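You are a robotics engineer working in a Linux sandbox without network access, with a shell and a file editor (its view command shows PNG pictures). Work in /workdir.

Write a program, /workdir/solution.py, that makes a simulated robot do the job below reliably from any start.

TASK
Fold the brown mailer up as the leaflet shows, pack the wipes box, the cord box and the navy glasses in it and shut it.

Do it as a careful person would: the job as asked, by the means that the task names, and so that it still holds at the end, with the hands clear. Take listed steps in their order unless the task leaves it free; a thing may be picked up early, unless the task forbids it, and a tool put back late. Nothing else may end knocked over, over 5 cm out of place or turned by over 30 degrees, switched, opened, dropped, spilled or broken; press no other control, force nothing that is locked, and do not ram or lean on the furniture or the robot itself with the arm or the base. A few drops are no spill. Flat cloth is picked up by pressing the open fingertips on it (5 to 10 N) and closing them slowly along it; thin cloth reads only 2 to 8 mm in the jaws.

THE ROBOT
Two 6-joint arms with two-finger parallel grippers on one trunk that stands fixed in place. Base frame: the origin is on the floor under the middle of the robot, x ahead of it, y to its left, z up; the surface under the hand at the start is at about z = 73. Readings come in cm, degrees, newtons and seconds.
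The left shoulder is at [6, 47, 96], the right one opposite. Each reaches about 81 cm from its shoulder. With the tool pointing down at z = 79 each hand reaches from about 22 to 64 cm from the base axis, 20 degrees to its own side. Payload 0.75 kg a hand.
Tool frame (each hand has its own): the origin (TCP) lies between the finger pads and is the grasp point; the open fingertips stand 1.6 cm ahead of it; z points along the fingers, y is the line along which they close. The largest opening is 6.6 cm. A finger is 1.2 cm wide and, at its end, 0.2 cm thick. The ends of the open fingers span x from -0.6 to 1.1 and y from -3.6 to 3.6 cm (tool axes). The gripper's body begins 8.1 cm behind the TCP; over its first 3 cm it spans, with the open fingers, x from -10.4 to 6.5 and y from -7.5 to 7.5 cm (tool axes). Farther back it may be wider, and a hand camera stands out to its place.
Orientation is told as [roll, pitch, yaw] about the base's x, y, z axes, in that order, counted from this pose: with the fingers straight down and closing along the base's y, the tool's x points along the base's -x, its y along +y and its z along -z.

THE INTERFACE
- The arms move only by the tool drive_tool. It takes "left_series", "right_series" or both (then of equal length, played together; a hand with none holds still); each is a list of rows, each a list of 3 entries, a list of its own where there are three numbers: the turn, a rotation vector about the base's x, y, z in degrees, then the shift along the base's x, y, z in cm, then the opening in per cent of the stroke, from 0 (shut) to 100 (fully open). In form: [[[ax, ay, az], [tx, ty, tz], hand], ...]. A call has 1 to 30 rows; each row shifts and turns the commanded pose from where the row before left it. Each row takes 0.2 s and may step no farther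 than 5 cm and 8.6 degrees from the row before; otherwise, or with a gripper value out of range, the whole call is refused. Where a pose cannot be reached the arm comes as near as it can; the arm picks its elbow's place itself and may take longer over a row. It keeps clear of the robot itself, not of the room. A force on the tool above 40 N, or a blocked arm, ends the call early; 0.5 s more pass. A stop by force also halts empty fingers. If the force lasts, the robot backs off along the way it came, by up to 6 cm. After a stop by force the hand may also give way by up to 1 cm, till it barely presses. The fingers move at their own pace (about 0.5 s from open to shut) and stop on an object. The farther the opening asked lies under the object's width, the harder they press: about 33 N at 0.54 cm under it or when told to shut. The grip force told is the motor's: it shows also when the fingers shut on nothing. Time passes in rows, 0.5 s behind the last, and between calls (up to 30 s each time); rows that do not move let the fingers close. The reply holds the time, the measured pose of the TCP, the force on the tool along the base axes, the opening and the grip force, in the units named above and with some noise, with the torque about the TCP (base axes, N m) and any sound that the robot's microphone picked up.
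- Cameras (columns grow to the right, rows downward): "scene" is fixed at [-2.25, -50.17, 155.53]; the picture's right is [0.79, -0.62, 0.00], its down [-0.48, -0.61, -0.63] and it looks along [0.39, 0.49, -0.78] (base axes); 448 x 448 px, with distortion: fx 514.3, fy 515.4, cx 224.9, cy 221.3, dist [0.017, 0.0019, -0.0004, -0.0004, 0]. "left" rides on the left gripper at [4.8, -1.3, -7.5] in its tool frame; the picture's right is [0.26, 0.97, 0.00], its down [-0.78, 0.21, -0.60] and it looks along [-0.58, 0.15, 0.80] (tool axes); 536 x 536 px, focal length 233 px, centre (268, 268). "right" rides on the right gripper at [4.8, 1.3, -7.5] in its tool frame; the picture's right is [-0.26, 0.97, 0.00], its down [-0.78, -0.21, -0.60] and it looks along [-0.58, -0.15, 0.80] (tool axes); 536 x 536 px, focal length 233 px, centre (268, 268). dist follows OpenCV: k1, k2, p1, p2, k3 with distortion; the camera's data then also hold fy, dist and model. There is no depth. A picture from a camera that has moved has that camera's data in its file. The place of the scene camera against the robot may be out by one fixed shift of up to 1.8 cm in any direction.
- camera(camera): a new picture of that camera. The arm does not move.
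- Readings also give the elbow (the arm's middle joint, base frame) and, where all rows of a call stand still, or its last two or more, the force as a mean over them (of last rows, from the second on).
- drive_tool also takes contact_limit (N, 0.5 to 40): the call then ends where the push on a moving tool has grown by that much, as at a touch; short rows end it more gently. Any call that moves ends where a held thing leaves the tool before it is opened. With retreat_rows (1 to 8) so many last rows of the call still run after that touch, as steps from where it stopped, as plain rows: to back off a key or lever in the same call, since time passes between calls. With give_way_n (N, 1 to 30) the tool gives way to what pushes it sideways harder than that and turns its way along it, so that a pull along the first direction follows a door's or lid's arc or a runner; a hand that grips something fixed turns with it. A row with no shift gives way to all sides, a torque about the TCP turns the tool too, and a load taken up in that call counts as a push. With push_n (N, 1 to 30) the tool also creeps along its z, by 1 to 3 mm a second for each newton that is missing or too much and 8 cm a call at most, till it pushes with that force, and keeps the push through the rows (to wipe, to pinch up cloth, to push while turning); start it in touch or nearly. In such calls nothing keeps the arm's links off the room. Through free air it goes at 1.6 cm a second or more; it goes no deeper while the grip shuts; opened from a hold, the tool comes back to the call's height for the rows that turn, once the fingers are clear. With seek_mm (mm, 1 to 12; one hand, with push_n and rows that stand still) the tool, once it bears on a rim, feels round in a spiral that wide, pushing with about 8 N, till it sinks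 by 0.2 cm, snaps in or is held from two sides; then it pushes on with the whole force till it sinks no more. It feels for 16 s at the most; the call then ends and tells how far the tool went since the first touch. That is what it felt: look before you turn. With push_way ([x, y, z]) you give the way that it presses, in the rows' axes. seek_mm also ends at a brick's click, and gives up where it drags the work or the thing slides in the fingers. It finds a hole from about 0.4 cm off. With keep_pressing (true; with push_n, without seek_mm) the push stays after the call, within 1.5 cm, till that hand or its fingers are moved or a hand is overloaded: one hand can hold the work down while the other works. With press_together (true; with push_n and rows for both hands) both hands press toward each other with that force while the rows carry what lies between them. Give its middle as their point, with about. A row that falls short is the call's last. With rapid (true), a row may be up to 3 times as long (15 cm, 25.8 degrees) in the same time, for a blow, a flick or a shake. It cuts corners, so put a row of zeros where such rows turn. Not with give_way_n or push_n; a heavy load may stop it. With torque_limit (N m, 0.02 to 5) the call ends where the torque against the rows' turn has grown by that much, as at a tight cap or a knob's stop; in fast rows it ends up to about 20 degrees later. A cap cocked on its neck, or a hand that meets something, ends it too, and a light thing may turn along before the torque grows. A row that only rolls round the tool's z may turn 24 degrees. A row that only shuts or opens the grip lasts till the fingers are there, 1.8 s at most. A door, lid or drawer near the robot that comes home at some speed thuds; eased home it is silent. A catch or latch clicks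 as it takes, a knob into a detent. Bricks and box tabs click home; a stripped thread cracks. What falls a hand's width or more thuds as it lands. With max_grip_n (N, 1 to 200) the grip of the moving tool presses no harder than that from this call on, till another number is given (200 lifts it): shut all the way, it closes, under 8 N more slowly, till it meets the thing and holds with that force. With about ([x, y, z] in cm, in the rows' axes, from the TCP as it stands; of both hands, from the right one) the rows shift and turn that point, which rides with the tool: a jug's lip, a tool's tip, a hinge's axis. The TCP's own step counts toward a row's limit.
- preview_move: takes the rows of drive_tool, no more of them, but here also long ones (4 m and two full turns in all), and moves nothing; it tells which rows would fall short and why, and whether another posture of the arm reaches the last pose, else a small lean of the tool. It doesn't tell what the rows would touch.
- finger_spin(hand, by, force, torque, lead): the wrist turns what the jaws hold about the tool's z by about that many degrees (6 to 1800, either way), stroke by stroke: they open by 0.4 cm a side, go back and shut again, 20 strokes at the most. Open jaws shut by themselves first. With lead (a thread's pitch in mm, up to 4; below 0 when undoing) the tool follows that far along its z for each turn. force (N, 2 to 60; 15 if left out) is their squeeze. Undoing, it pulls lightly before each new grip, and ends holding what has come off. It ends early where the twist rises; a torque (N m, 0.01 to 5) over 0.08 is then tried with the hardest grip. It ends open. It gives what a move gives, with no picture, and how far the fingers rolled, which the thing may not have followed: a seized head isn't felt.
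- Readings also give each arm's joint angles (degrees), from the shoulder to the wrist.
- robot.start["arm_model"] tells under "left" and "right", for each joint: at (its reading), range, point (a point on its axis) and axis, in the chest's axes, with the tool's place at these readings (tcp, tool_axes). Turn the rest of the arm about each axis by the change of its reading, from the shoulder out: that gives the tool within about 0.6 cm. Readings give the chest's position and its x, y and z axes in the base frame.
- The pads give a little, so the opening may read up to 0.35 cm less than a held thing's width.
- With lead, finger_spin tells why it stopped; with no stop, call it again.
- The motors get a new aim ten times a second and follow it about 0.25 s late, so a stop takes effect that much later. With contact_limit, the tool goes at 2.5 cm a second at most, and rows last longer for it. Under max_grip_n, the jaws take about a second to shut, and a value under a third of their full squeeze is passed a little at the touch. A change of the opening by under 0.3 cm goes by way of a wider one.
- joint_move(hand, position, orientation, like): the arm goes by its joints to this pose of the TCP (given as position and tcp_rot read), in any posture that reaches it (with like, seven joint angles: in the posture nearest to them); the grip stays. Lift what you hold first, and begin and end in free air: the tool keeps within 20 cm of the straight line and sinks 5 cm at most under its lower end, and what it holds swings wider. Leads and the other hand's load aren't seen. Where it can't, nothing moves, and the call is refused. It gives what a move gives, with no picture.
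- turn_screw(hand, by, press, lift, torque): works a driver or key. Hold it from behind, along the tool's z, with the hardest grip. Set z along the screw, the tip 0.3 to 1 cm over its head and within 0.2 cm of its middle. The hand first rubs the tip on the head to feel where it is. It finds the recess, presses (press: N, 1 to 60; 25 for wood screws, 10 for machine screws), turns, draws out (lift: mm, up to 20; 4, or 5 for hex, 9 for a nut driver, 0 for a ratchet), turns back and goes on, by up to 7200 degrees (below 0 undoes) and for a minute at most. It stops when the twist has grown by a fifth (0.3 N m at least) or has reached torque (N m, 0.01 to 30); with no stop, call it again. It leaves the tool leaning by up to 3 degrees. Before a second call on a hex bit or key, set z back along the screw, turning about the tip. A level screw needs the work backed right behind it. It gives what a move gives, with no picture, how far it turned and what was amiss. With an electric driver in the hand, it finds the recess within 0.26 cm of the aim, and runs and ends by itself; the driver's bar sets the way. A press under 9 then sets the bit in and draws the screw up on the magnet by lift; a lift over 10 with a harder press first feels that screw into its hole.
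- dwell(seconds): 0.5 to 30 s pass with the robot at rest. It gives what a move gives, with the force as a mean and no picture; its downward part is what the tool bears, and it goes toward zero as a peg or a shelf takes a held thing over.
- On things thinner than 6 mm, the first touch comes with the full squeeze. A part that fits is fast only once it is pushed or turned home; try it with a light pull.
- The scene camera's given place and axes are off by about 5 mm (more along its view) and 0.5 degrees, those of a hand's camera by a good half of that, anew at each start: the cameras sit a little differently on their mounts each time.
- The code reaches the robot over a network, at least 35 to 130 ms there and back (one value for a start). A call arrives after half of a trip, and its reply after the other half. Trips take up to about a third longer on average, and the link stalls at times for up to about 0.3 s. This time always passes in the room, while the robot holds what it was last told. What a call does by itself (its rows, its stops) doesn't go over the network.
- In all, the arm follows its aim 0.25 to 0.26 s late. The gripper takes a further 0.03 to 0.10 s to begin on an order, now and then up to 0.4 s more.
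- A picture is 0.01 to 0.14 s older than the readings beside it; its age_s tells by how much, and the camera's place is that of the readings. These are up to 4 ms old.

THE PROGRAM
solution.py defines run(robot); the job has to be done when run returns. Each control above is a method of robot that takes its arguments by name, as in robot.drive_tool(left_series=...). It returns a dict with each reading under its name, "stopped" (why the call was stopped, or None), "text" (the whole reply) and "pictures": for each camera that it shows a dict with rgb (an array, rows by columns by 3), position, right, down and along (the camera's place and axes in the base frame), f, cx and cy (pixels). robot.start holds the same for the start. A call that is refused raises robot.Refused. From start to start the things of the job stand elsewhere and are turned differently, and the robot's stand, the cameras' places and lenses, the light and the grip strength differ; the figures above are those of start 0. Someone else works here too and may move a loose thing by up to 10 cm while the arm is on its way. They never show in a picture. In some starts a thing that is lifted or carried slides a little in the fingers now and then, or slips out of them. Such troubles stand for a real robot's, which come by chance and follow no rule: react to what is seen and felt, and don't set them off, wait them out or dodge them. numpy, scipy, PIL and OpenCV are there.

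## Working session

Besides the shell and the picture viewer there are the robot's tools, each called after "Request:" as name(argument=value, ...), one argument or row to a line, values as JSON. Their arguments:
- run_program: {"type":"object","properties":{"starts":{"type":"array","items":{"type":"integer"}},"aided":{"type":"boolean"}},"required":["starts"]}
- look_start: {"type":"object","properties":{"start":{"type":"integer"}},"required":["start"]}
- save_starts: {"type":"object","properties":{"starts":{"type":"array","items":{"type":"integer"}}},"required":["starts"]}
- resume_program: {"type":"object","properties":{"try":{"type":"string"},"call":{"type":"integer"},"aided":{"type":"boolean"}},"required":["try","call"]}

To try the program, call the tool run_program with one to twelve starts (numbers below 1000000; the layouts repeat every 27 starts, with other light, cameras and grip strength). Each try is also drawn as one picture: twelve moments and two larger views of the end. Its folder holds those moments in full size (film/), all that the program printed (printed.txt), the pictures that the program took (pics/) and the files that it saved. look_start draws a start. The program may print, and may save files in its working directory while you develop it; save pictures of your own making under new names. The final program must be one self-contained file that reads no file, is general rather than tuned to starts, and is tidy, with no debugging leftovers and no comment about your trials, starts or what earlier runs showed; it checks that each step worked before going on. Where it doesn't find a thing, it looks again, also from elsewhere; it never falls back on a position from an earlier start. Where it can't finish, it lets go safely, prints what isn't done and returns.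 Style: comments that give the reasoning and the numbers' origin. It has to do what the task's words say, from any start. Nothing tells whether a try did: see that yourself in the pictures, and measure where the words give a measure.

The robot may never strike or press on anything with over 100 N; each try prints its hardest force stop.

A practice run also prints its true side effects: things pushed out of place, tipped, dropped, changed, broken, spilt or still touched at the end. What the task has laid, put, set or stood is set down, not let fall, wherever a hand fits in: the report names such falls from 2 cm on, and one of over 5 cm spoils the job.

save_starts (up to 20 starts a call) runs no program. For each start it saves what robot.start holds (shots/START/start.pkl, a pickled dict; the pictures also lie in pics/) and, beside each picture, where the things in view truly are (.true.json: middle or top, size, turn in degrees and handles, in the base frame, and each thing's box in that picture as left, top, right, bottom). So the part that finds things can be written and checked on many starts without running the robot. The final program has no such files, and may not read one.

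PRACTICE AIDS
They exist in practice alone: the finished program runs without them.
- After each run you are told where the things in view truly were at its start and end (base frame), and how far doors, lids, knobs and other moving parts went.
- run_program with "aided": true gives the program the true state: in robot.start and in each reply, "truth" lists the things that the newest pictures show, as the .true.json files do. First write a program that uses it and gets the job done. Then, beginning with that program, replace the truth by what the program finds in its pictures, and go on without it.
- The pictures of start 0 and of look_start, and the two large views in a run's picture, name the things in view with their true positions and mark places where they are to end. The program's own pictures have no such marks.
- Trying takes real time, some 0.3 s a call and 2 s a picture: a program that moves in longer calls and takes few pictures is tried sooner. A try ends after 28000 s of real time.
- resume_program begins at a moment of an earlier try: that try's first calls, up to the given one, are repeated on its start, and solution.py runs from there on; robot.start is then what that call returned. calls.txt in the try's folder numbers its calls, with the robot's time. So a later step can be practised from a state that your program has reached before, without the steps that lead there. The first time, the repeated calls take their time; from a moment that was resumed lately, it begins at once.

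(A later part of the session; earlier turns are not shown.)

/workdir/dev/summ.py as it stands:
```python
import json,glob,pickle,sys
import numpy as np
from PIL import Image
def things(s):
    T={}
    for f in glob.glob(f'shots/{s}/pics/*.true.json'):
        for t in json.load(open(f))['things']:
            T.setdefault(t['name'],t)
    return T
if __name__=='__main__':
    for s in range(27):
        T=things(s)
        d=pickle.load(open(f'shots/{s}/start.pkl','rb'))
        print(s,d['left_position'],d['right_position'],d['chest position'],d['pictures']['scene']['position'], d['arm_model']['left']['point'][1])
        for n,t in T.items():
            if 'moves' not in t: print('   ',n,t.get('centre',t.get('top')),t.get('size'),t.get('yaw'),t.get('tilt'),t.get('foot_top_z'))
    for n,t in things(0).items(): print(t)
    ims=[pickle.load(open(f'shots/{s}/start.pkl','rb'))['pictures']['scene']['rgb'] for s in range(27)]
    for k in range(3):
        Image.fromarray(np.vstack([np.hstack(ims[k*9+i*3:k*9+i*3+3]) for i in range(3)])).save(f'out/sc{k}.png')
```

View /workdir/out/leaf.png

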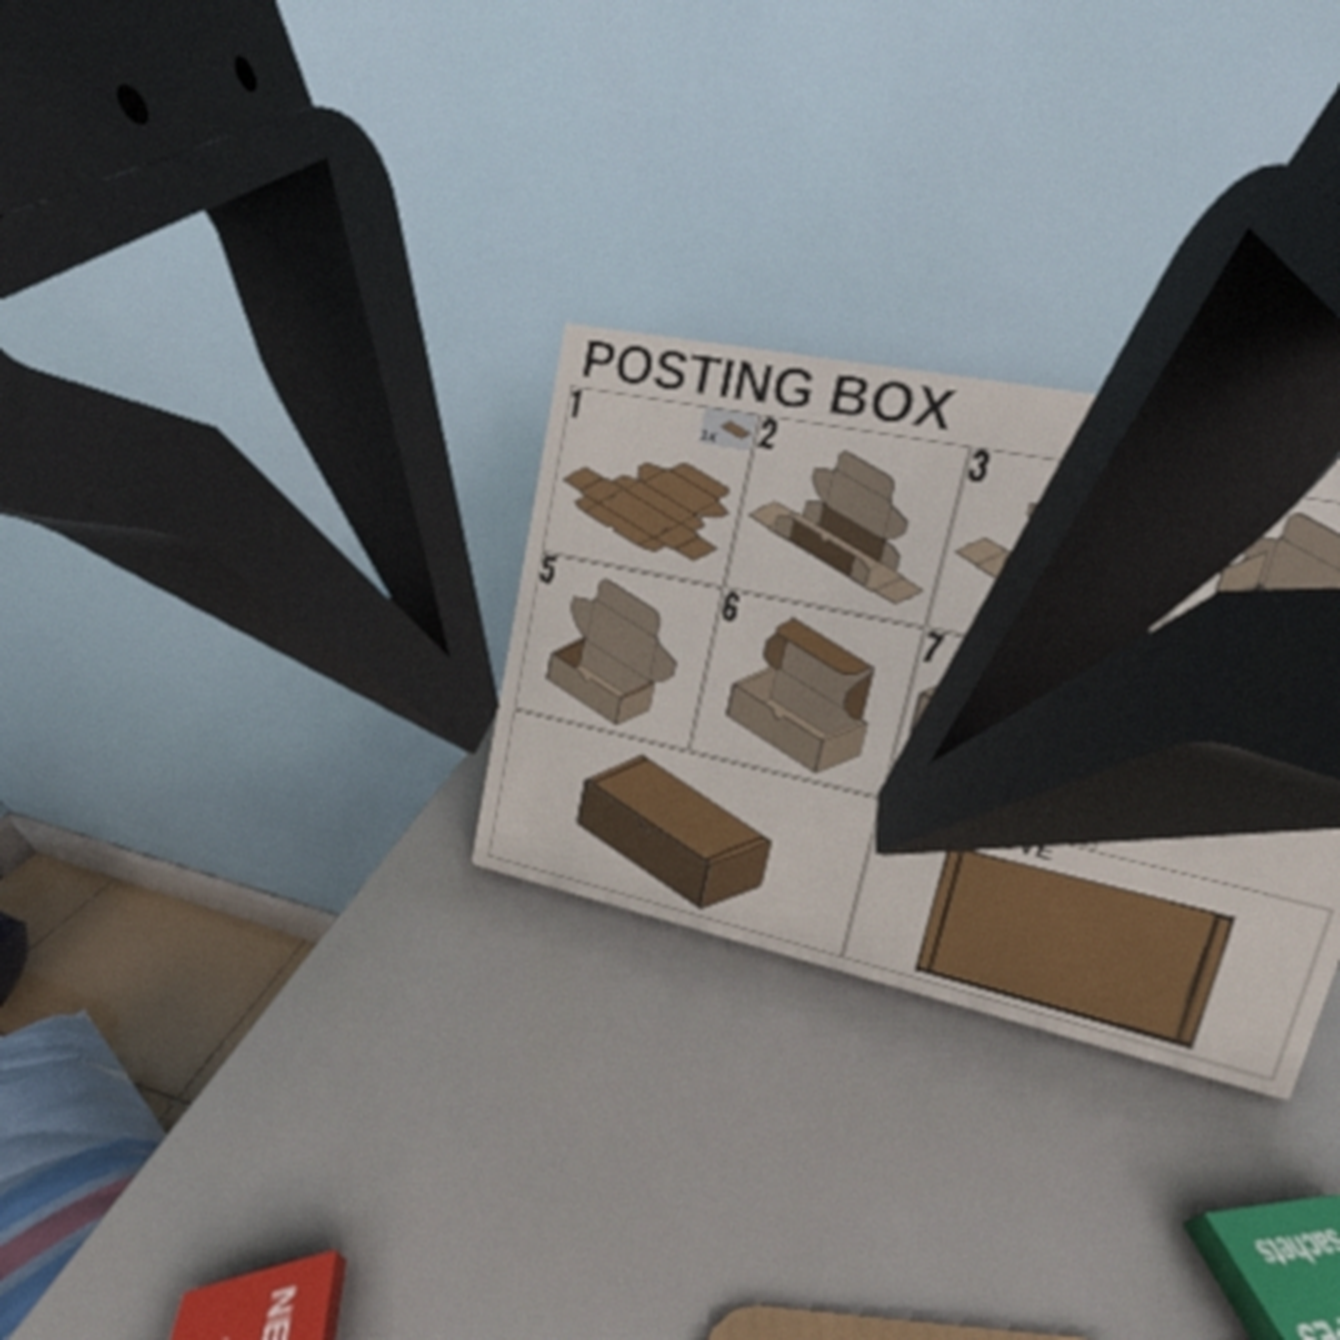

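View /workdir/out/a.png

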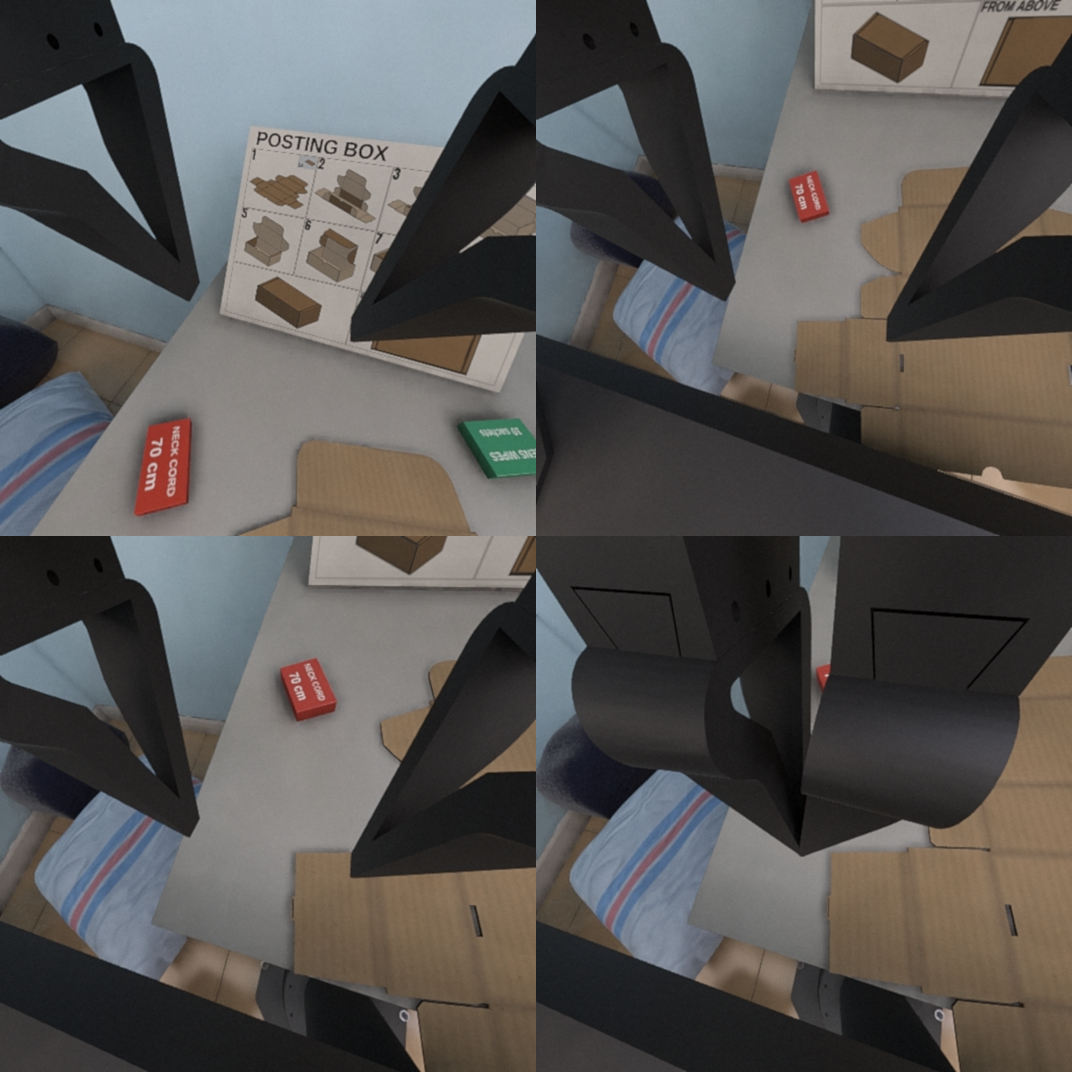

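```bash
cd /workdir; python3 -c "
import numpy,scipy,cv2,PIL;print(numpy.__version__,scipy.__version__,cv2.__version__,PIL.__version__)
import importlib
for m in ['matplotlib','numba','skimage']:
    print(m, importlib.util.find_spec(m) is not None)
"; which gcc g++ cc clang
cat > dev/lib1.py <<'E'
import numpy as np, cv2, json, pickle
from scipy.spatial.transform import Rotation as Rot
from PIL import Image
np.set_printoptions(precision=2,suppress=True,linewidth=200)
R0=np.diag([-1.,1,-1])
H=('left','right')
A=lambda *a: np.array(a,float)
def unit(v): v=np.array(v,float); return v/np.linalg.norm(v)
def rpy2R(r): return Rot.from_euler('xyz',r,degrees=True).as_matrix()@R0
def R2rpy(R): return Rot.from_matrix(R@R0.T).as_euler('xyz',degrees=True)
def rot(ax,deg): return Rot.from_rotvec(unit(ax)*deg,degrees=True).as_matrix()
X,Y,Z=np.eye(3)
def tool(z,x):
    z=unit(z); x=np.array(x,float); x=unit(x-z*(x@z)); return np.c_[x,np.cross(z,x),z]
class Bot:
    def __init__(s,robot):
        s.r=robot; s.last=robot.start; s.log=[]; s.n=0
        s.p={};s.R={};s.g={}
        for h in H:
            s.sync(h); s.g[h]=min(100,s.last[h+'_opening']/6.6*100)
            if s.last[h+'_finger_force']>5: s.g[h]=0
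        s.keep('start',s.last)
    def keep(s,kind,r):
        d={k:v for k,v in r.items()}; d['kind']=kind; d['cmd']={h:(s.p[h].copy(),s.R[h].copy(),s.g[h]) for h in H}; d['n']=s.n
        s.log.append(d)
    def save(s): pickle.dump(s.log,open('log.pkl','wb'))
    def pos(s,h): return np.array(s.last[h+'_position'],float)
    def ori(s,h): return rpy2R(s.last[h+'_tcp_rot'])
    def sync(s,h): s.p[h]=s.pos(h); s.R[h]=s.ori(h)
    def cam(s,*cs):
        for c in cs:
            r=s.r.camera(camera=c); s.n+=1; s.keep('cam',r); s.truth=r.get('truth')
        return r
    def path(s,left=None,right=None,step=4,ang=8,hold=0,**kw):
        T={h:t for h,t in(('left',left),('right',right)) if t is not None}
        rows={h:[] for h in T}
        for i in range(max(len(t) for t in T.values())):
            n=1;D={}
            for h,t in T.items():
                p,R,g=t[min(i,len(t)-1)]
                p=s.p[h] if p is None else np.array(p,float); R=s.R[h] if R is None else R; g=s.g[h] if g is None else g
                rv=Rot.from_matrix(R@s.R[h].T).as_rotvec(degrees=True); d=p-s.p[h]
                n=max(n,int(np.ceil(np.linalg.norm(d)/step)),int(np.ceil(np.linalg.norm(rv)/ang)))
                D[h]=(rv,d,g); s.p[h]=p;s.R[h]=R;s.g[h]=g
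            for h,(rv,d,g) in D.items(): rows[h]+=[[(rv/n).tolist(),(d/n).tolist(),float(g)]]*n
        for h in T: rows[h]+=[[[0,0,0],[0,0,0],float(s.g[h])]]*hold
        N=len(rows[h])
        for k in range(0,N,30):
            s.last=s.r.drive_tool(**{h+'_series':rows[h][k:k+30] for h in T},**kw); s.n+=1
            s.keep('move',s.last)
            ex=[l for l in s.last['text'].split('\n') if not l.startswith(('left_','right_','chest','time_s')) and 'joints allow' not in l]
            if ex: print('  #',s.n,ex)
            if s.last['stopped']:
                for h in T: s.sync(h)
                break
            for h in T:
                if h+' hand out of reach' in s.last['text']: s.sync(h)
        return s.last
    def go(s,left=None,right=None,**kw):
        return s.path(left=None if left is None else [left],right=None if right is None else [right],**kw)
    def rep(s,tag,*hs):
        o=f'{s.n} {tag}:'
        for h in hs:
            o+=f" {h[0]} p{s.pos(h)} e{s.pos(h)-s.p[h]} F{np.array(s.last.get(h+'_mean force',s.last[h+'_wrist_force']))} g{s.last[h+'_opening']}"
        t=s.log[-1].get('truth')
        if t:
            for q in t:
                if q['name']=='brown mailer': o+=f" | M{q['centre']} {q['yaw']} t{q['tilt']}"
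            for q in sorted(t,key=lambda q:q['name']):
                if 'now' in q and 'mailer' in q['name'] and abs(q['now'])>0.5: o+=f" {''.join(w[0] for w in q['name'].split()[2:])}={q['now']}"
        print(o)
def frame(truth):
    for q in truth:
        if q['name']=='brown mailer':
            return A(q['centre'][0],q['centre'][1],73.0),rot(Z,q['yaw']+90)
def run(robot):
    b=Bot(robot)
    try: main(b)
    finally: b.save()
E
cat > dev/e01.py <<'E'
def main(b):
    c,M=frame(b.last['truth'])
    b.go(left=([30,14,92],rpy2R([0,25,-20]),100),right=([30,-16,92],rpy2R([0,25,20]),100)); b.cam('left','right','scene'); b.rep('a',*H)
    b.go(left=([42,14,88],rpy2R([0,15,-20]),100),right=([42,-12,88],rpy2R([0,15,20]),100)); b.cam('left','right'); b.rep('a',*H)
    b.go(left=([34,16,95],rot(Z,-90)@rpy2R([0,15,0]),100),right=([34,-16,95],rot(Z,90)@rpy2R([0,15,0]),100)); b.cam('left','right','scene'); b.rep('a',*H)
    b.go(left=([34,18,84],rot(Z,-90)@rpy2R([0,0,0]),100),right=([34,-16,84],rot(Z,90)@rpy2R([0,0,0]),100)); b.cam('left','right'); b.rep('a',*H)
    b.go(left=([34,16,82],rot(Z,-90)@rpy2R([0,-45,0]),100),right=([34,-6,82],rot(Z,0)@rpy2R([0,0,0]),100)); b.cam('left','right'); b.rep('a',*H)
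    b.go(left=([34,8,82],rot(Z,-90)@rpy2R([0,-55,0]),100),right=([34,-6,82],rot(Z,0)@rpy2R([0,0,0]),0)); b.cam('left','scene'); b.rep('a',*H)
    b.go(right=([34,-6,82],rot(Z,90)@rpy2R([0,0,0]),0)); b.cam('left','scene'); b.rep('a',*H)
    b.go(right=([34,-6,82],rot(Z,90)@rpy2R([0,0,0]),100)); b.cam('left'); b.rep('a',*H)
    b.go(left=([34,2,82],None,100));b.cam('left')
    b.go(right=(None,None,0)); b.cam('left'); b.rep('a',*H)
    b.go(right=(None,rpy2R([0,0,0]),0)); b.cam('left'); b.rep('a',*H)
E
cat dev/lib1.py dev/e01.py > solution.py
```

```text
2.3.5 1.16.1 4.12.0 12.3.0
matplotlib False
numba False
skimage False
which: no gcc in (/usr/local/sbin:/usr/local/bin:/usr/sbin:/usr/bin:/sbin:/bin)
which: no g++ in (/usr/local/sbin:/usr/local/bin:/usr/sbin:/usr/bin:/sbin:/bin)
which: no cc in (/usr/local/sbin:/usr/local/bin:/usr/sbin:/usr/bin:/sbin:/bin)
which: no clang in (/usr/local/sbin:/usr/local/bin:/usr/sbin:/usr/bin:/sbin:/bin)
```

Request:
run_program(
  starts=[5],
  aided=true,
)

```text
start 5: the program ran to its end; ended at 22 s after 31 calls; force stops 0; side effects: none; picture: runs/004_start5/film.png
truly, at the start (base frame, cm): brown mailer middle [33.8, 1.3, 73.1], turned -87.0 degrees; wipes box middle [56.7, -19.9, 73.8], turned 136.0 degrees; brown mailer inside top [34.2, 1.4, 73.3], turned -87.0 degrees; cord box middle [57.9, 21.3, 73.8], turned 0.0 degrees; navy glasses middle [33.9, -26.8, 74.3], turned -11.0 degrees; brown mailer left outer wall middle [33.1, 14.3, 73.1], turned to -0.0 degrees (shut 90.0, open 0.0); brown mailer left back ear middle [41.3, 13.5, 73.1], turned to 0.0 degrees (shut 90.0, open 0.0); brown mailer left wall top middle [32.9, 17.8, 73.1], turned to -0.0 degrees (shut 90.0, open 0.0); brown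 mailer back wall middle [42.1, 1.8, 73.1], turned to -0.0 degrees (shut 90.0, open 0.0); brown mailer left front ear middle [25.0, 12.6, 73.1], turned to -0.0 degrees (shut 90.0, open 0.0); brown mailer front wall middle [25.5, 0.9, 73.1], turned to -0.0 degrees (shut 90.0, open 0.0); navy glasses right temple middle [33.5, -25.9, 73.8], turned to 87.6 degrees (shut 88.0, open 0.0); brown mailer left inner wall middle [32.7, 21.2, 73.1], turned to -0.0 degrees (shut 90.0, open 0.0); navy glasses left temple middle [34.5, -26.0, 73.2], turned to 85.0 degrees (shut 85.0, open 0.0); brown mailer left lid wing middle [49.6, 13.2, 73.1], turned to 0.0 degrees (shut 90.0, open 0.0); orange sunglasses middle [39.6, -44.9, 73.9], turned -87.0 degrees
truly, at the end (base frame, cm): brown mailer middle [33.8, 1.3, 73.1], turned -87.0 degrees; wipes box middle [56.7, -19.9, 73.8], turned 136.0 degrees; brown mailer inside top [34.2, 1.4, 73.3], turned -87.0 degrees; cord box middle [57.9, 21.3, 73.8], turned 0.0 degrees; navy glasses middle [33.9, -26.8, 74.3], turned -11.0 degrees; brown mailer right outer wall middle [34.5, -11.6, 73.1], turned to -0.0 degrees (shut 90.0, open 0.0); brown mailer front wall middle [25.5, 0.9, 73.1], turned to -0.0 degrees (shut 90.0, open 0.0); brown mailer right wall top middle [34.7, -15.1, 73.1], turned to -0.0 degrees (shut 90.0, open 0.0); brown mailer right front ear middle [26.3, -10.8, 73.1], turned to -0.0 degrees (shut 90.0, open 0.0); brown mailer back wall middle [42.1, 1.8, 73.1], turned to -0.0 degrees (shut 90.0, open 0.0); brown mailer right back ear middle [42.6, -10.0, 73.1], turned to 0.0 degrees (shut 90.0, open 0.0); brown mailer left outer wall middle [33.1, 14.3, 73.1], turned to -0.0 degrees (shut 90.0, open 0.0); brown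 mailer right inner wall middle [34.9, -18.5, 73.1], turned to -0.0 degrees (shut 90.0, open 0.0); brown mailer left front ear middle [25.0, 12.6, 73.1], turned to -0.0 degrees (shut 90.0, open 0.0); brown mailer left back ear middle [41.3, 13.5, 73.1], turned to 0.0 degrees (shut 90.0, open 0.0); brown mailer left wall top middle [32.9, 17.8, 73.1], turned to -0.0 degrees (shut 90.0, open 0.0)
truly, parts that move: brown mailer left outer wall turns from 90 (shut) to 0 (open) degrees: -0 at the start, -0 to -0 on the way, -0 at the end; brown mailer left back ear turns from 90 (shut) to 0 (open) degrees: 0 at the start, 0 to 0 on the way, 0 at the end; brown mailer left wall top turns from 90 (shut) to 0 (open) degrees: -0 at the start, -0 to -0 on the way, -0 at the end; brown mailer back wall turns from 90 (shut) to 0 (open) degrees: -0 at the start, -0 to -0 on the way, -0 at the end; brown mailer left front ear turns from 90 (shut) to 0 (open) degrees: -0 at the start, -0 to -0 on the way, -0 at the end; brown mailer front wall turns from 90 (shut) to 0 (open) degrees: -0 at the start, -0 to -0 on the way, -0 at the end; navy glasses right temple turns from 88 (shut) to 0 (open) degrees: 87.6 at the start, 87.6 to 87.6 on the way, 87.6 at the end; brown mailer left inner wall turns from 90 (shut) to 0 (open) degrees: -0 at the start, -0 to -0 on the way, -0 at the end
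4 a: l p[30.01 13.72 92.76] e[ 0.01 -0.28  0.76] F[ 0.1 -0.1  1. ] g6.6 r p[ 29.86 -16.34  92.27] e[-0.14 -0.34  0.27] F[-1.5 -2.3  0.1] g6.6 | M[33.8, 1.3, 73.1] -87.0 t0
7 a: l p[41.58 14.19 88.22] e[-0.42  0.19  0.22] F[-1.7  2.7  0.4] g6.6 r p[ 41.65 -12.19  88.03] e[-0.35 -0.19  0.03] F[-2.9 -1.7  0.4] g6.6 | M[33.8, 1.3, 73.1] -87.0 t0
11 a: l p[34.22 15.95 94.7 ] e[ 0.22 -0.05 -0.3 ] F[ 1.7 -1.1  0. ] g6.6 r p[ 34.21 -16.    94.63] e[ 0.21  0.   -0.37] F[1.3 2.7 0.9] g6.6 | M[33.8, 1.3, 73.1] -87.0 t0
14 a: l p[33.83 18.07 84.4 ] e[-0.17  0.07  0.4 ] F[ 0.7 -1.1 -1. ] g6.6 r p[ 33.98 -15.98  84.74] e[-0.02  0.02  0.74] F[-0.1 -0.4  1.2] g6.6 | M[33.8, 1.3, 73.1] -87.0 t0
17 a: l p[33.93 15.76 82.69] e[-0.07 -0.24  0.69] F[ 0.5 -0.8  0.8] g6.6 r p[33.93 -6.6  82.1 ] e[-0.07 -0.6   0.1 ] F[-1.  -3.   0.8] g6.6 | M[33.8, 1.3, 73.1] -87.0 t0
20 a: l p[33.71  8.46 82.22] e[-0.29  0.46  0.22] F[-2.   2.2  1.1] g6.6 r p[33.96 -6.59 82.11] e[-0.04 -0.59  0.11] F[-1.1 -1.8  0.6] g0.0 | M[33.8, 1.3, 73.1] -87.0 t0
23 a: l p[33.74  8.41 82.24] e[-0.26  0.41  0.24] F[-1.1  0.6  0.8] g6.6 r p[33.64 -6.41 81.98] e[-0.36 -0.41 -0.02] F[-2.3 -2.7  0.3] g0.0 | M[33.8, 1.3, 73.1] -87.0 t0
25 a: l p[33.74  8.39 82.28] e[-0.26  0.39  0.28] F[-0.99  0.77  1.01] g6.6 r p[33.75 -6.21 82.  ] e[-0.25 -0.21  0.  ] F[-0.87 -1.19  0.35] g6.58 | M[33.8, 1.3, 73.1] -87.0 t0
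29 a: l p[33.8   2.46 82.11] e[-0.2   0.46  0.11] F[-1.49  1.57  0.88] g6.6 r p[33.78 -6.25 81.99] e[-0.22 -0.25 -0.01] F[-0.5  -0.18  0.14] g0.0 | M[33.8, 1.3, 73.1] -87.0 t0
31 a: l p[33.83  2.42 82.12] e[-0.17  0.42  0.12] F[-1.7  0.4  1. ] g6.6 r p[34.05 -6.48 81.71] e[ 0.05 -0.48 -0.29] F[ 0.4  0.7 -0.5] g0.0 | M[33.8, 1.3, 73.1] -87.0 t0
```

```bash
cd /workdir; ls runs/004_start5 runs/004_start5/pics | grep -v json | tr '\n' ' '; cat > dev/mont.py <<'E'
#!/usr/bin/env python3
# mont.py RUN [a:b | list] [cols] [size]  -> out/m.png ; hand pictures are turned upright
import sys,glob,os
import numpy as np, cv2
run=sys.argv[1]
d=sorted(glob.glob(f'runs/{int(run):03d}_*'))[0] if run!='l' else sorted(glob.glob('runs/*'),key=lambda p:int(p.split('/')[1].split('_')[0]))[-1]
fs=sorted(glob.glob(d+'/pics/*.png'),key=lambda p:(int(os.path.basename(p).split('_')[0]),p))
sel=sys.argv[2] if len(sys.argv)>2 else ':'
if '@' in sel:
    sel,c=sel.split('@'); fs=[f for f in fs if os.path.basename(f).split('_')[1][0] in c]
num=lambda f:int(os.path.basename(f).split('_')[0])
if sel=='film': fs=sorted(glob.glob(d+'/film/*.png'))
elif ':' in sel: fs=eval(f'fs[{sel}]')
elif '-' in sel:
    a,b=map(int,sel.split('-')); fs=[f for f in fs if a<=num(f)<=b]
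else: fs=[f for f in fs if num(f) in list(map(int,sel.split(',')))]
cols=int(sys.argv[3]) if len(sys.argv)>3 else 3
S=int(sys.argv[4]) if len(sys.argv)>4 else 448
ims=[]
for f in fs:
    im=cv2.imread(f)
    if 'scene' not in f and 'film' not in f: im=im[::-1,::-1]
    im=cv2.resize(im,(S,S),interpolation=cv2.INTER_AREA if S<im.shape[0] else cv2.INTER_CUBIC)
    im=(255*(im/255.)**0.75).astype(np.uint8)
    cv2.putText(im,os.path.basename(f)[:-4],(3,14),0,0.5,(0,255,255),1)
    ims.append(im)
while len(ims)%cols: ims.append(ims[0]*0)
cv2.imwrite('out/m.png',np.vstack([np.hstack(ims[i:i+cols]) for i in range(0,len(ims),cols)]))
print(d,len(fs))
E
python3 dev/mont.py 4 3:15 4 400; cp out/m.png out/m1.png;  python3 dev/mont.py 4 15: 3 536
```

```text
runs/004_start5: calls.txt film film.png log.pkl pics printed.txt solution.py  runs/004_start5/pics: 000_left.png 000_right.png 000_scene.png 002_left.png 003_right.png 004_scene.png 006_left.png 007_right.png 009_left.png 010_right.png 011_scene.png 013_left.png 014_right.png 016_left.png 017_right.png 020_left.png 021_scene.png 023_left.png 024_scene.png 026_left.png 028_left.png 030_left.png 033_left.png runs/004_start5 12
runs/004_start5 8
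```

View /workdir/out/m1.png

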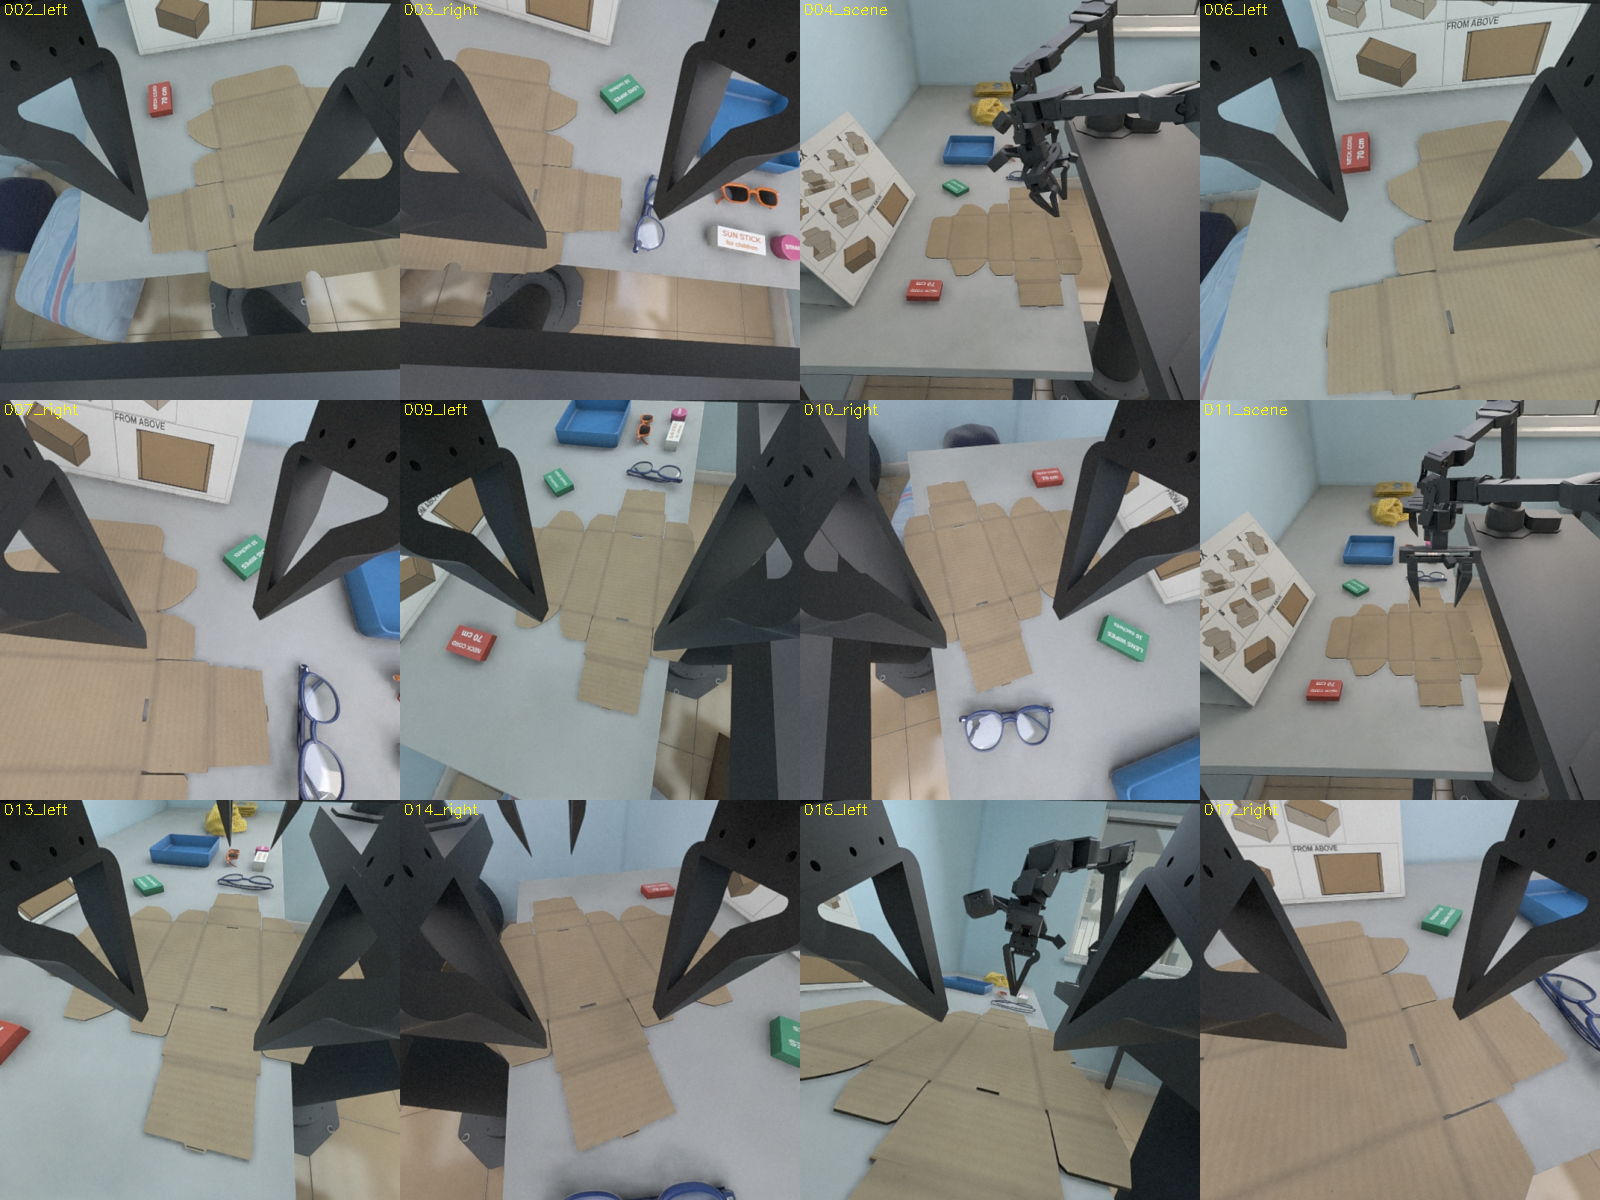

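View /workdir/out/m.png

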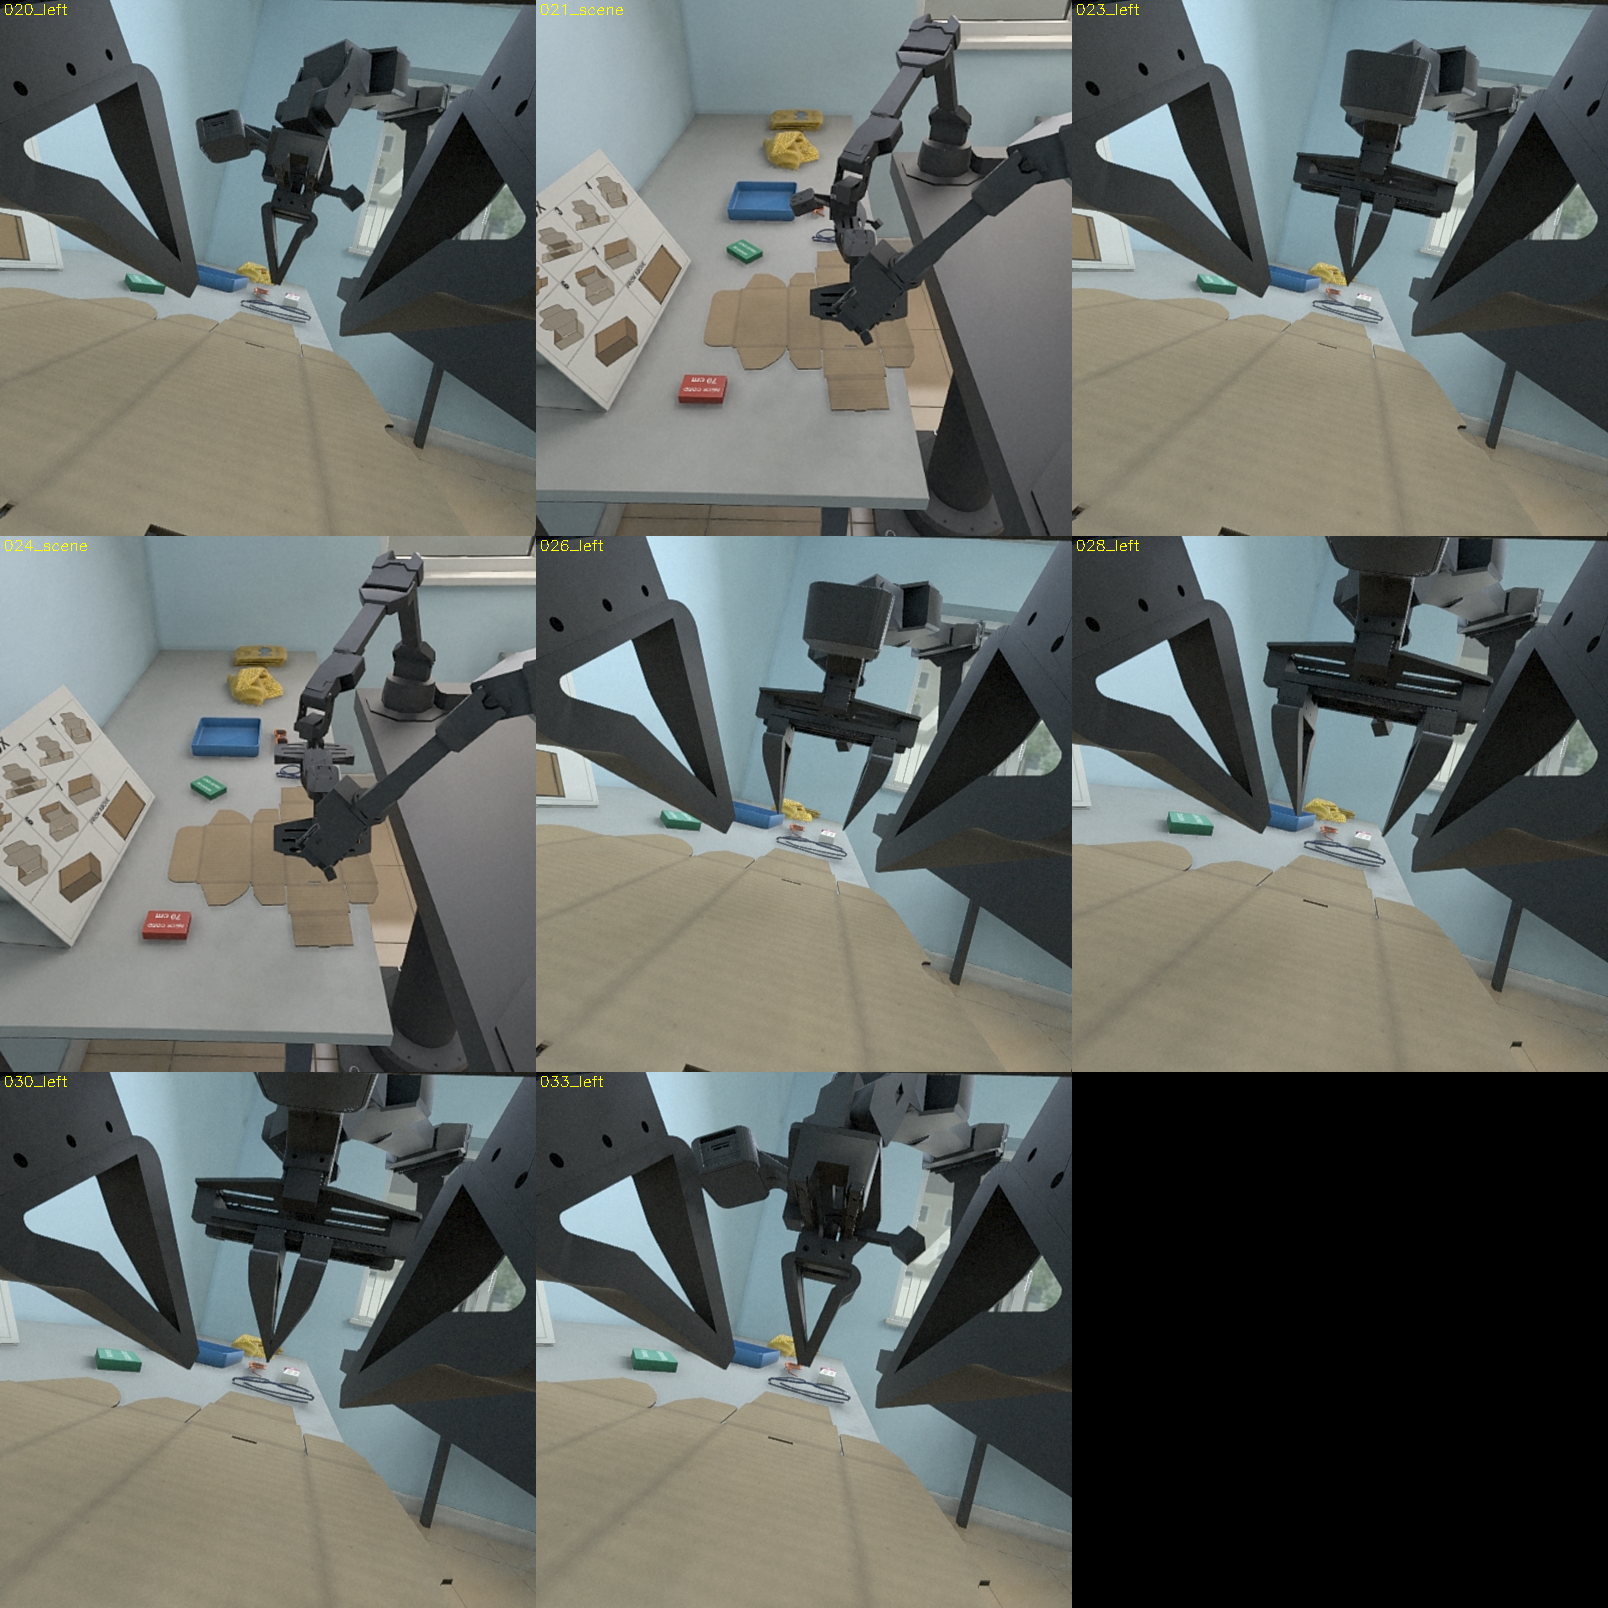

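```bash
cd /workdir; cat > dev/u.py <<'E'
import sys,glob,pickle,os
sys.path.insert(0,'/workdir/dev')
from lib1 import *
def rundir(run): return sorted(glob.glob(f'/workdir/runs/{int(run):03d}_*'))[0]
def load(run): return pickle.load(open(rundir(run)+'/log.pkl','rb'))
def proj(pic,P):
    Rc=np.array([pic['right'],pic['down'],pic['along']]); q=(np.asarray(P,float)-pic['position'])@Rc.T
    z=np.maximum(q[...,2],1e-3); x=q[...,0]/z;y=q[...,1]/z
    if 'dist' in pic:
        k1,k2,p1,p2,k3=pic['dist']; r=x*x+y*y; f=1+k1*r+k2*r*r+k3*r**3
        x,y=x*f+2*p1*x*y+p2*(r+2*x*x),y*f+p1*(r+2*y*y)+2*p2*x*y
    return np.stack([x*pic['f']+pic['cx'],y*pic.get('fy',pic['f'])+pic['cy']],-1)
def rectify(pic,c,M,z=0.3,s=14,ur=(-15,31),vr=(-27,27)):
    u=np.arange(ur[1],ur[0],-1/s);v=np.arange(vr[1],vr[0],-1/s)
    U,V=np.meshgrid(u,v,indexing='ij'); P=np.stack([U,V,U*0+z],-1)@M.T+c
    uv=proj(pic,P).astype(np.float32)-0.5
    return cv2.remap(pic['rgb'],uv[...,0],uv[...,1],cv2.INTER_CUBIC)
def grid(ims,cols):
    ims=list(ims)
    while len(ims)%cols: ims.append(ims[0]*0)
    return np.vstack([np.hstack(ims[i:i+cols]) for i in range(0,len(ims),cols)])
def save(im,n='a'): Image.fromarray(np.ascontiguousarray(im)).save(f'/workdir/out/{n}.png')
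E
python3 - <<'E'
import sys; sys.path.insert(0,'dev')
from u import *
L=load(4); c,M=frame(L[0]['truth'])
ims=[]
for r in L:
    if r['kind']=='cam':
        for k,p in r['pictures'].items():
            print(r['n'],k,{a:b for a,b in p.items() if a in('f','cx','cy','dist','fy')}, list(r.keys()))
            if r['n'] in(9,10,11,6,7,13): ims.append(rectify(p,c,M,s=10))
save(grid(ims,3))
# average the true geometry over all saved starts
from summ import things
acc={}
for s in range(27):
    T=things(s); c,M=frame(T.values())
    ax=[t['axis'] for n,t in T.items() if 'left' in n and 'mailer' in n]
    for n,t in T.items():
        if 'pivot' in t and 'mailer' in n:
            acc.setdefault(n,[]).append(np.r_[((A(*t['pivot'])-c)@M)[:2],((A(*t['centre'])-c)@M)[:2],((A(*t.get('handles',[t['centre']])[0])-c)@M)[:2]])
for n,a in sorted(acc.items()): print(n,len(a),np.mean(a,0))
E
```

```text
2 left {'f': 233.1, 'cx': 268.0, 'cy': 268.0} ['stopped', 'text', 'taken', 'truth', 'pictures', 'kind', 'cmd', 'n']
3 right {'f': 233.1, 'cx': 268.0, 'cy': 268.0} ['stopped', 'text', 'taken', 'truth', 'pictures', 'kind', 'cmd', 'n']
4 scene {'f': 381.1, 'cx': 224.9, 'cy': 221.3, 'fy': 381.9, 'dist': array([ 0.02,  0.  , -0.  , -0.  ,  0.  ])} ['stopped', 'text', 'taken', 'truth', 'pictures', 'kind', 'cmd', 'n']
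6 left {'f': 233.1, 'cx': 268.0, 'cy': 268.0} ['stopped', 'text', 'taken', 'truth', 'pictures', 'kind', 'cmd', 'n']
7 right {'f': 233.1, 'cx': 268.0, 'cy': 268.0} ['stopped', 'text', 'taken', 'truth', 'pictures', 'kind', 'cmd', 'n']
9 left {'f': 233.1, 'cx': 268.0, 'cy': 268.0} ['stopped', 'text', 'taken', 'truth', 'pictures', 'kind', 'cmd', 'n']
10 right {'f': 233.1, 'cx': 268.0, 'cy': 268.0} ['stopped', 'text', 'taken', 'truth', 'pictures', 'kind', 'cmd', 'n']
11 scene {'f': 381.1, 'cx': 224.9, 'cy': 221.3, 'fy': 381.9, 'dist': array([ 0.02,  0.  , -0.  , -0.  ,  0.  ])} ['stopped', 'text', 'taken', 'truth', 'pictures', 'kind', 'cmd', 'n']
13 left {'f': 233.1, 'cx': 268.0, 'cy': 268.0} ['stopped', 'text', 'taken', 'truth', 'pictures', 'kind', 'cmd', 'n']
14 right {'f': 233.1, 'cx': 268.0, 'cy': 268.0} ['stopped', 'text', 'taken', 'truth', 'pictures', 'kind', 'cmd', 'n']
16 left {'f': 233.1, 'cx': 268.0, 'cy': 268.0} ['stopped', 'text', 'taken', 'truth', 'pictures', 'kind', 'cmd', 'n']
17 right {'f': 233.1, 'cx': 268.0, 'cy': 268.0} ['stopped', 'text', 'taken', 'truth', 'pictures', 'kind', 'cmd', 'n']
19 left {'f': 233.1, 'cx': 268.0, 'cy': 268.0} ['stopped', 'text', 'taken', 'truth', 'pictures', 'kind', 'cmd', 'n']
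20 scene {'f': 381.1, 'cx': 224.9, 'cy': 221.3, 'fy': 381.9, 'dist': array([ 0.02,  0.  , -0.  , -0.  ,  0.  ])} ['stopped', 'text', 'taken', 'truth', 'pictures', 'kind', 'cmd', 'n']
22 left {'f': 233.1, 'cx': 268.0, 'cy': 268.0} ['stopped', 'text', 'taken', 'truth', 'pictures', 'kind', 'cmd', 'n']
23 scene {'f': 381.1, 'cx': 224.9, 'cy': 221.3, 'fy': 381.9, 'dist': array([ 0.02,  0.  , -0.  , -0.  ,  0.  ])} ['stopped', 'text', 'taken', 'truth', 'pictures', 'kind', 'cmd', 'n']
25 left {'f': 233.1, 'cx': 268.0, 'cy': 268.0} ['stopped', 'text', 'taken', 'truth', 'pictures', 'kind', 'cmd', 'n']
27 left {'f': 233.1, 'cx': 268.0, 'cy': 268.0} ['stopped', 'text', 'taken', 'truth', 'pictures', 'kind', 'cmd', 'n']
29 left {'f': 233.1, 'cx': 268.0, 'cy': 268.0} ['stopped', 'text', 'taken', 'truth', 'pictures', 'kind', 'cmd', 'n']
31 left {'f': 233.1, 'cx': 268.0, 'cy': 268.0} ['stopped', 'text', 'taken', 'truth', 'pictures', 'kind', 'cmd', 'n']
brown mailer back wall 17 [5.14 0.   8.31 0.   8.31 0.  ]
brown mailer front wall 10 [-5.16  0.01 -8.28 -0.   -8.28 -0.  ]
brown mailer left back ear 22 [ 8.38  9.48  8.16 11.76  7.79 13.43]
brown mailer left front ear 19 [-8.36  9.51 -8.15 11.76 -7.76 13.45]
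brown mailer left inner wall 19 [ 0.02 16.82  0.02 19.88  0.03 22.22]
brown mailer left lid wing 13 [16.27  8.7  16.42 10.99 17.41 13.29]
brown mailer left outer wall 24 [ 0.01  9.83  0.   13.01  0.   13.01]
brown mailer left wall top 24 [ 0.01 16.13 -0.   16.49 -0.   16.49]
brown mailer lid 14 [11.45 -0.   16.46  0.01 16.46  0.01]
brown mailer right back ear 15 [  8.37  -9.49   8.16 -11.74   7.77 -13.43]
brown mailer right front ear 8 [ -8.42  -9.45  -8.19 -11.74  -7.81 -13.42]
brown mailer right inner wall 17 [ -0.03 -16.81  -0.02 -19.88  -0.03 -22.22]
brown mailer right lid wing 7 [ 16.31  -8.69  16.47 -10.97  17.45 -13.26]
brown mailer right outer wall 14 [ -0.02  -9.83  -0.02 -13.    -0.02 -13.  ]
brown mailer right wall top 17 [ -0.02 -16.11  -0.03 -16.49  -0.03 -16.49]
brown mailer tuck flap 11 [21.41  0.02 24.22  0.02 26.23  0.01]
```

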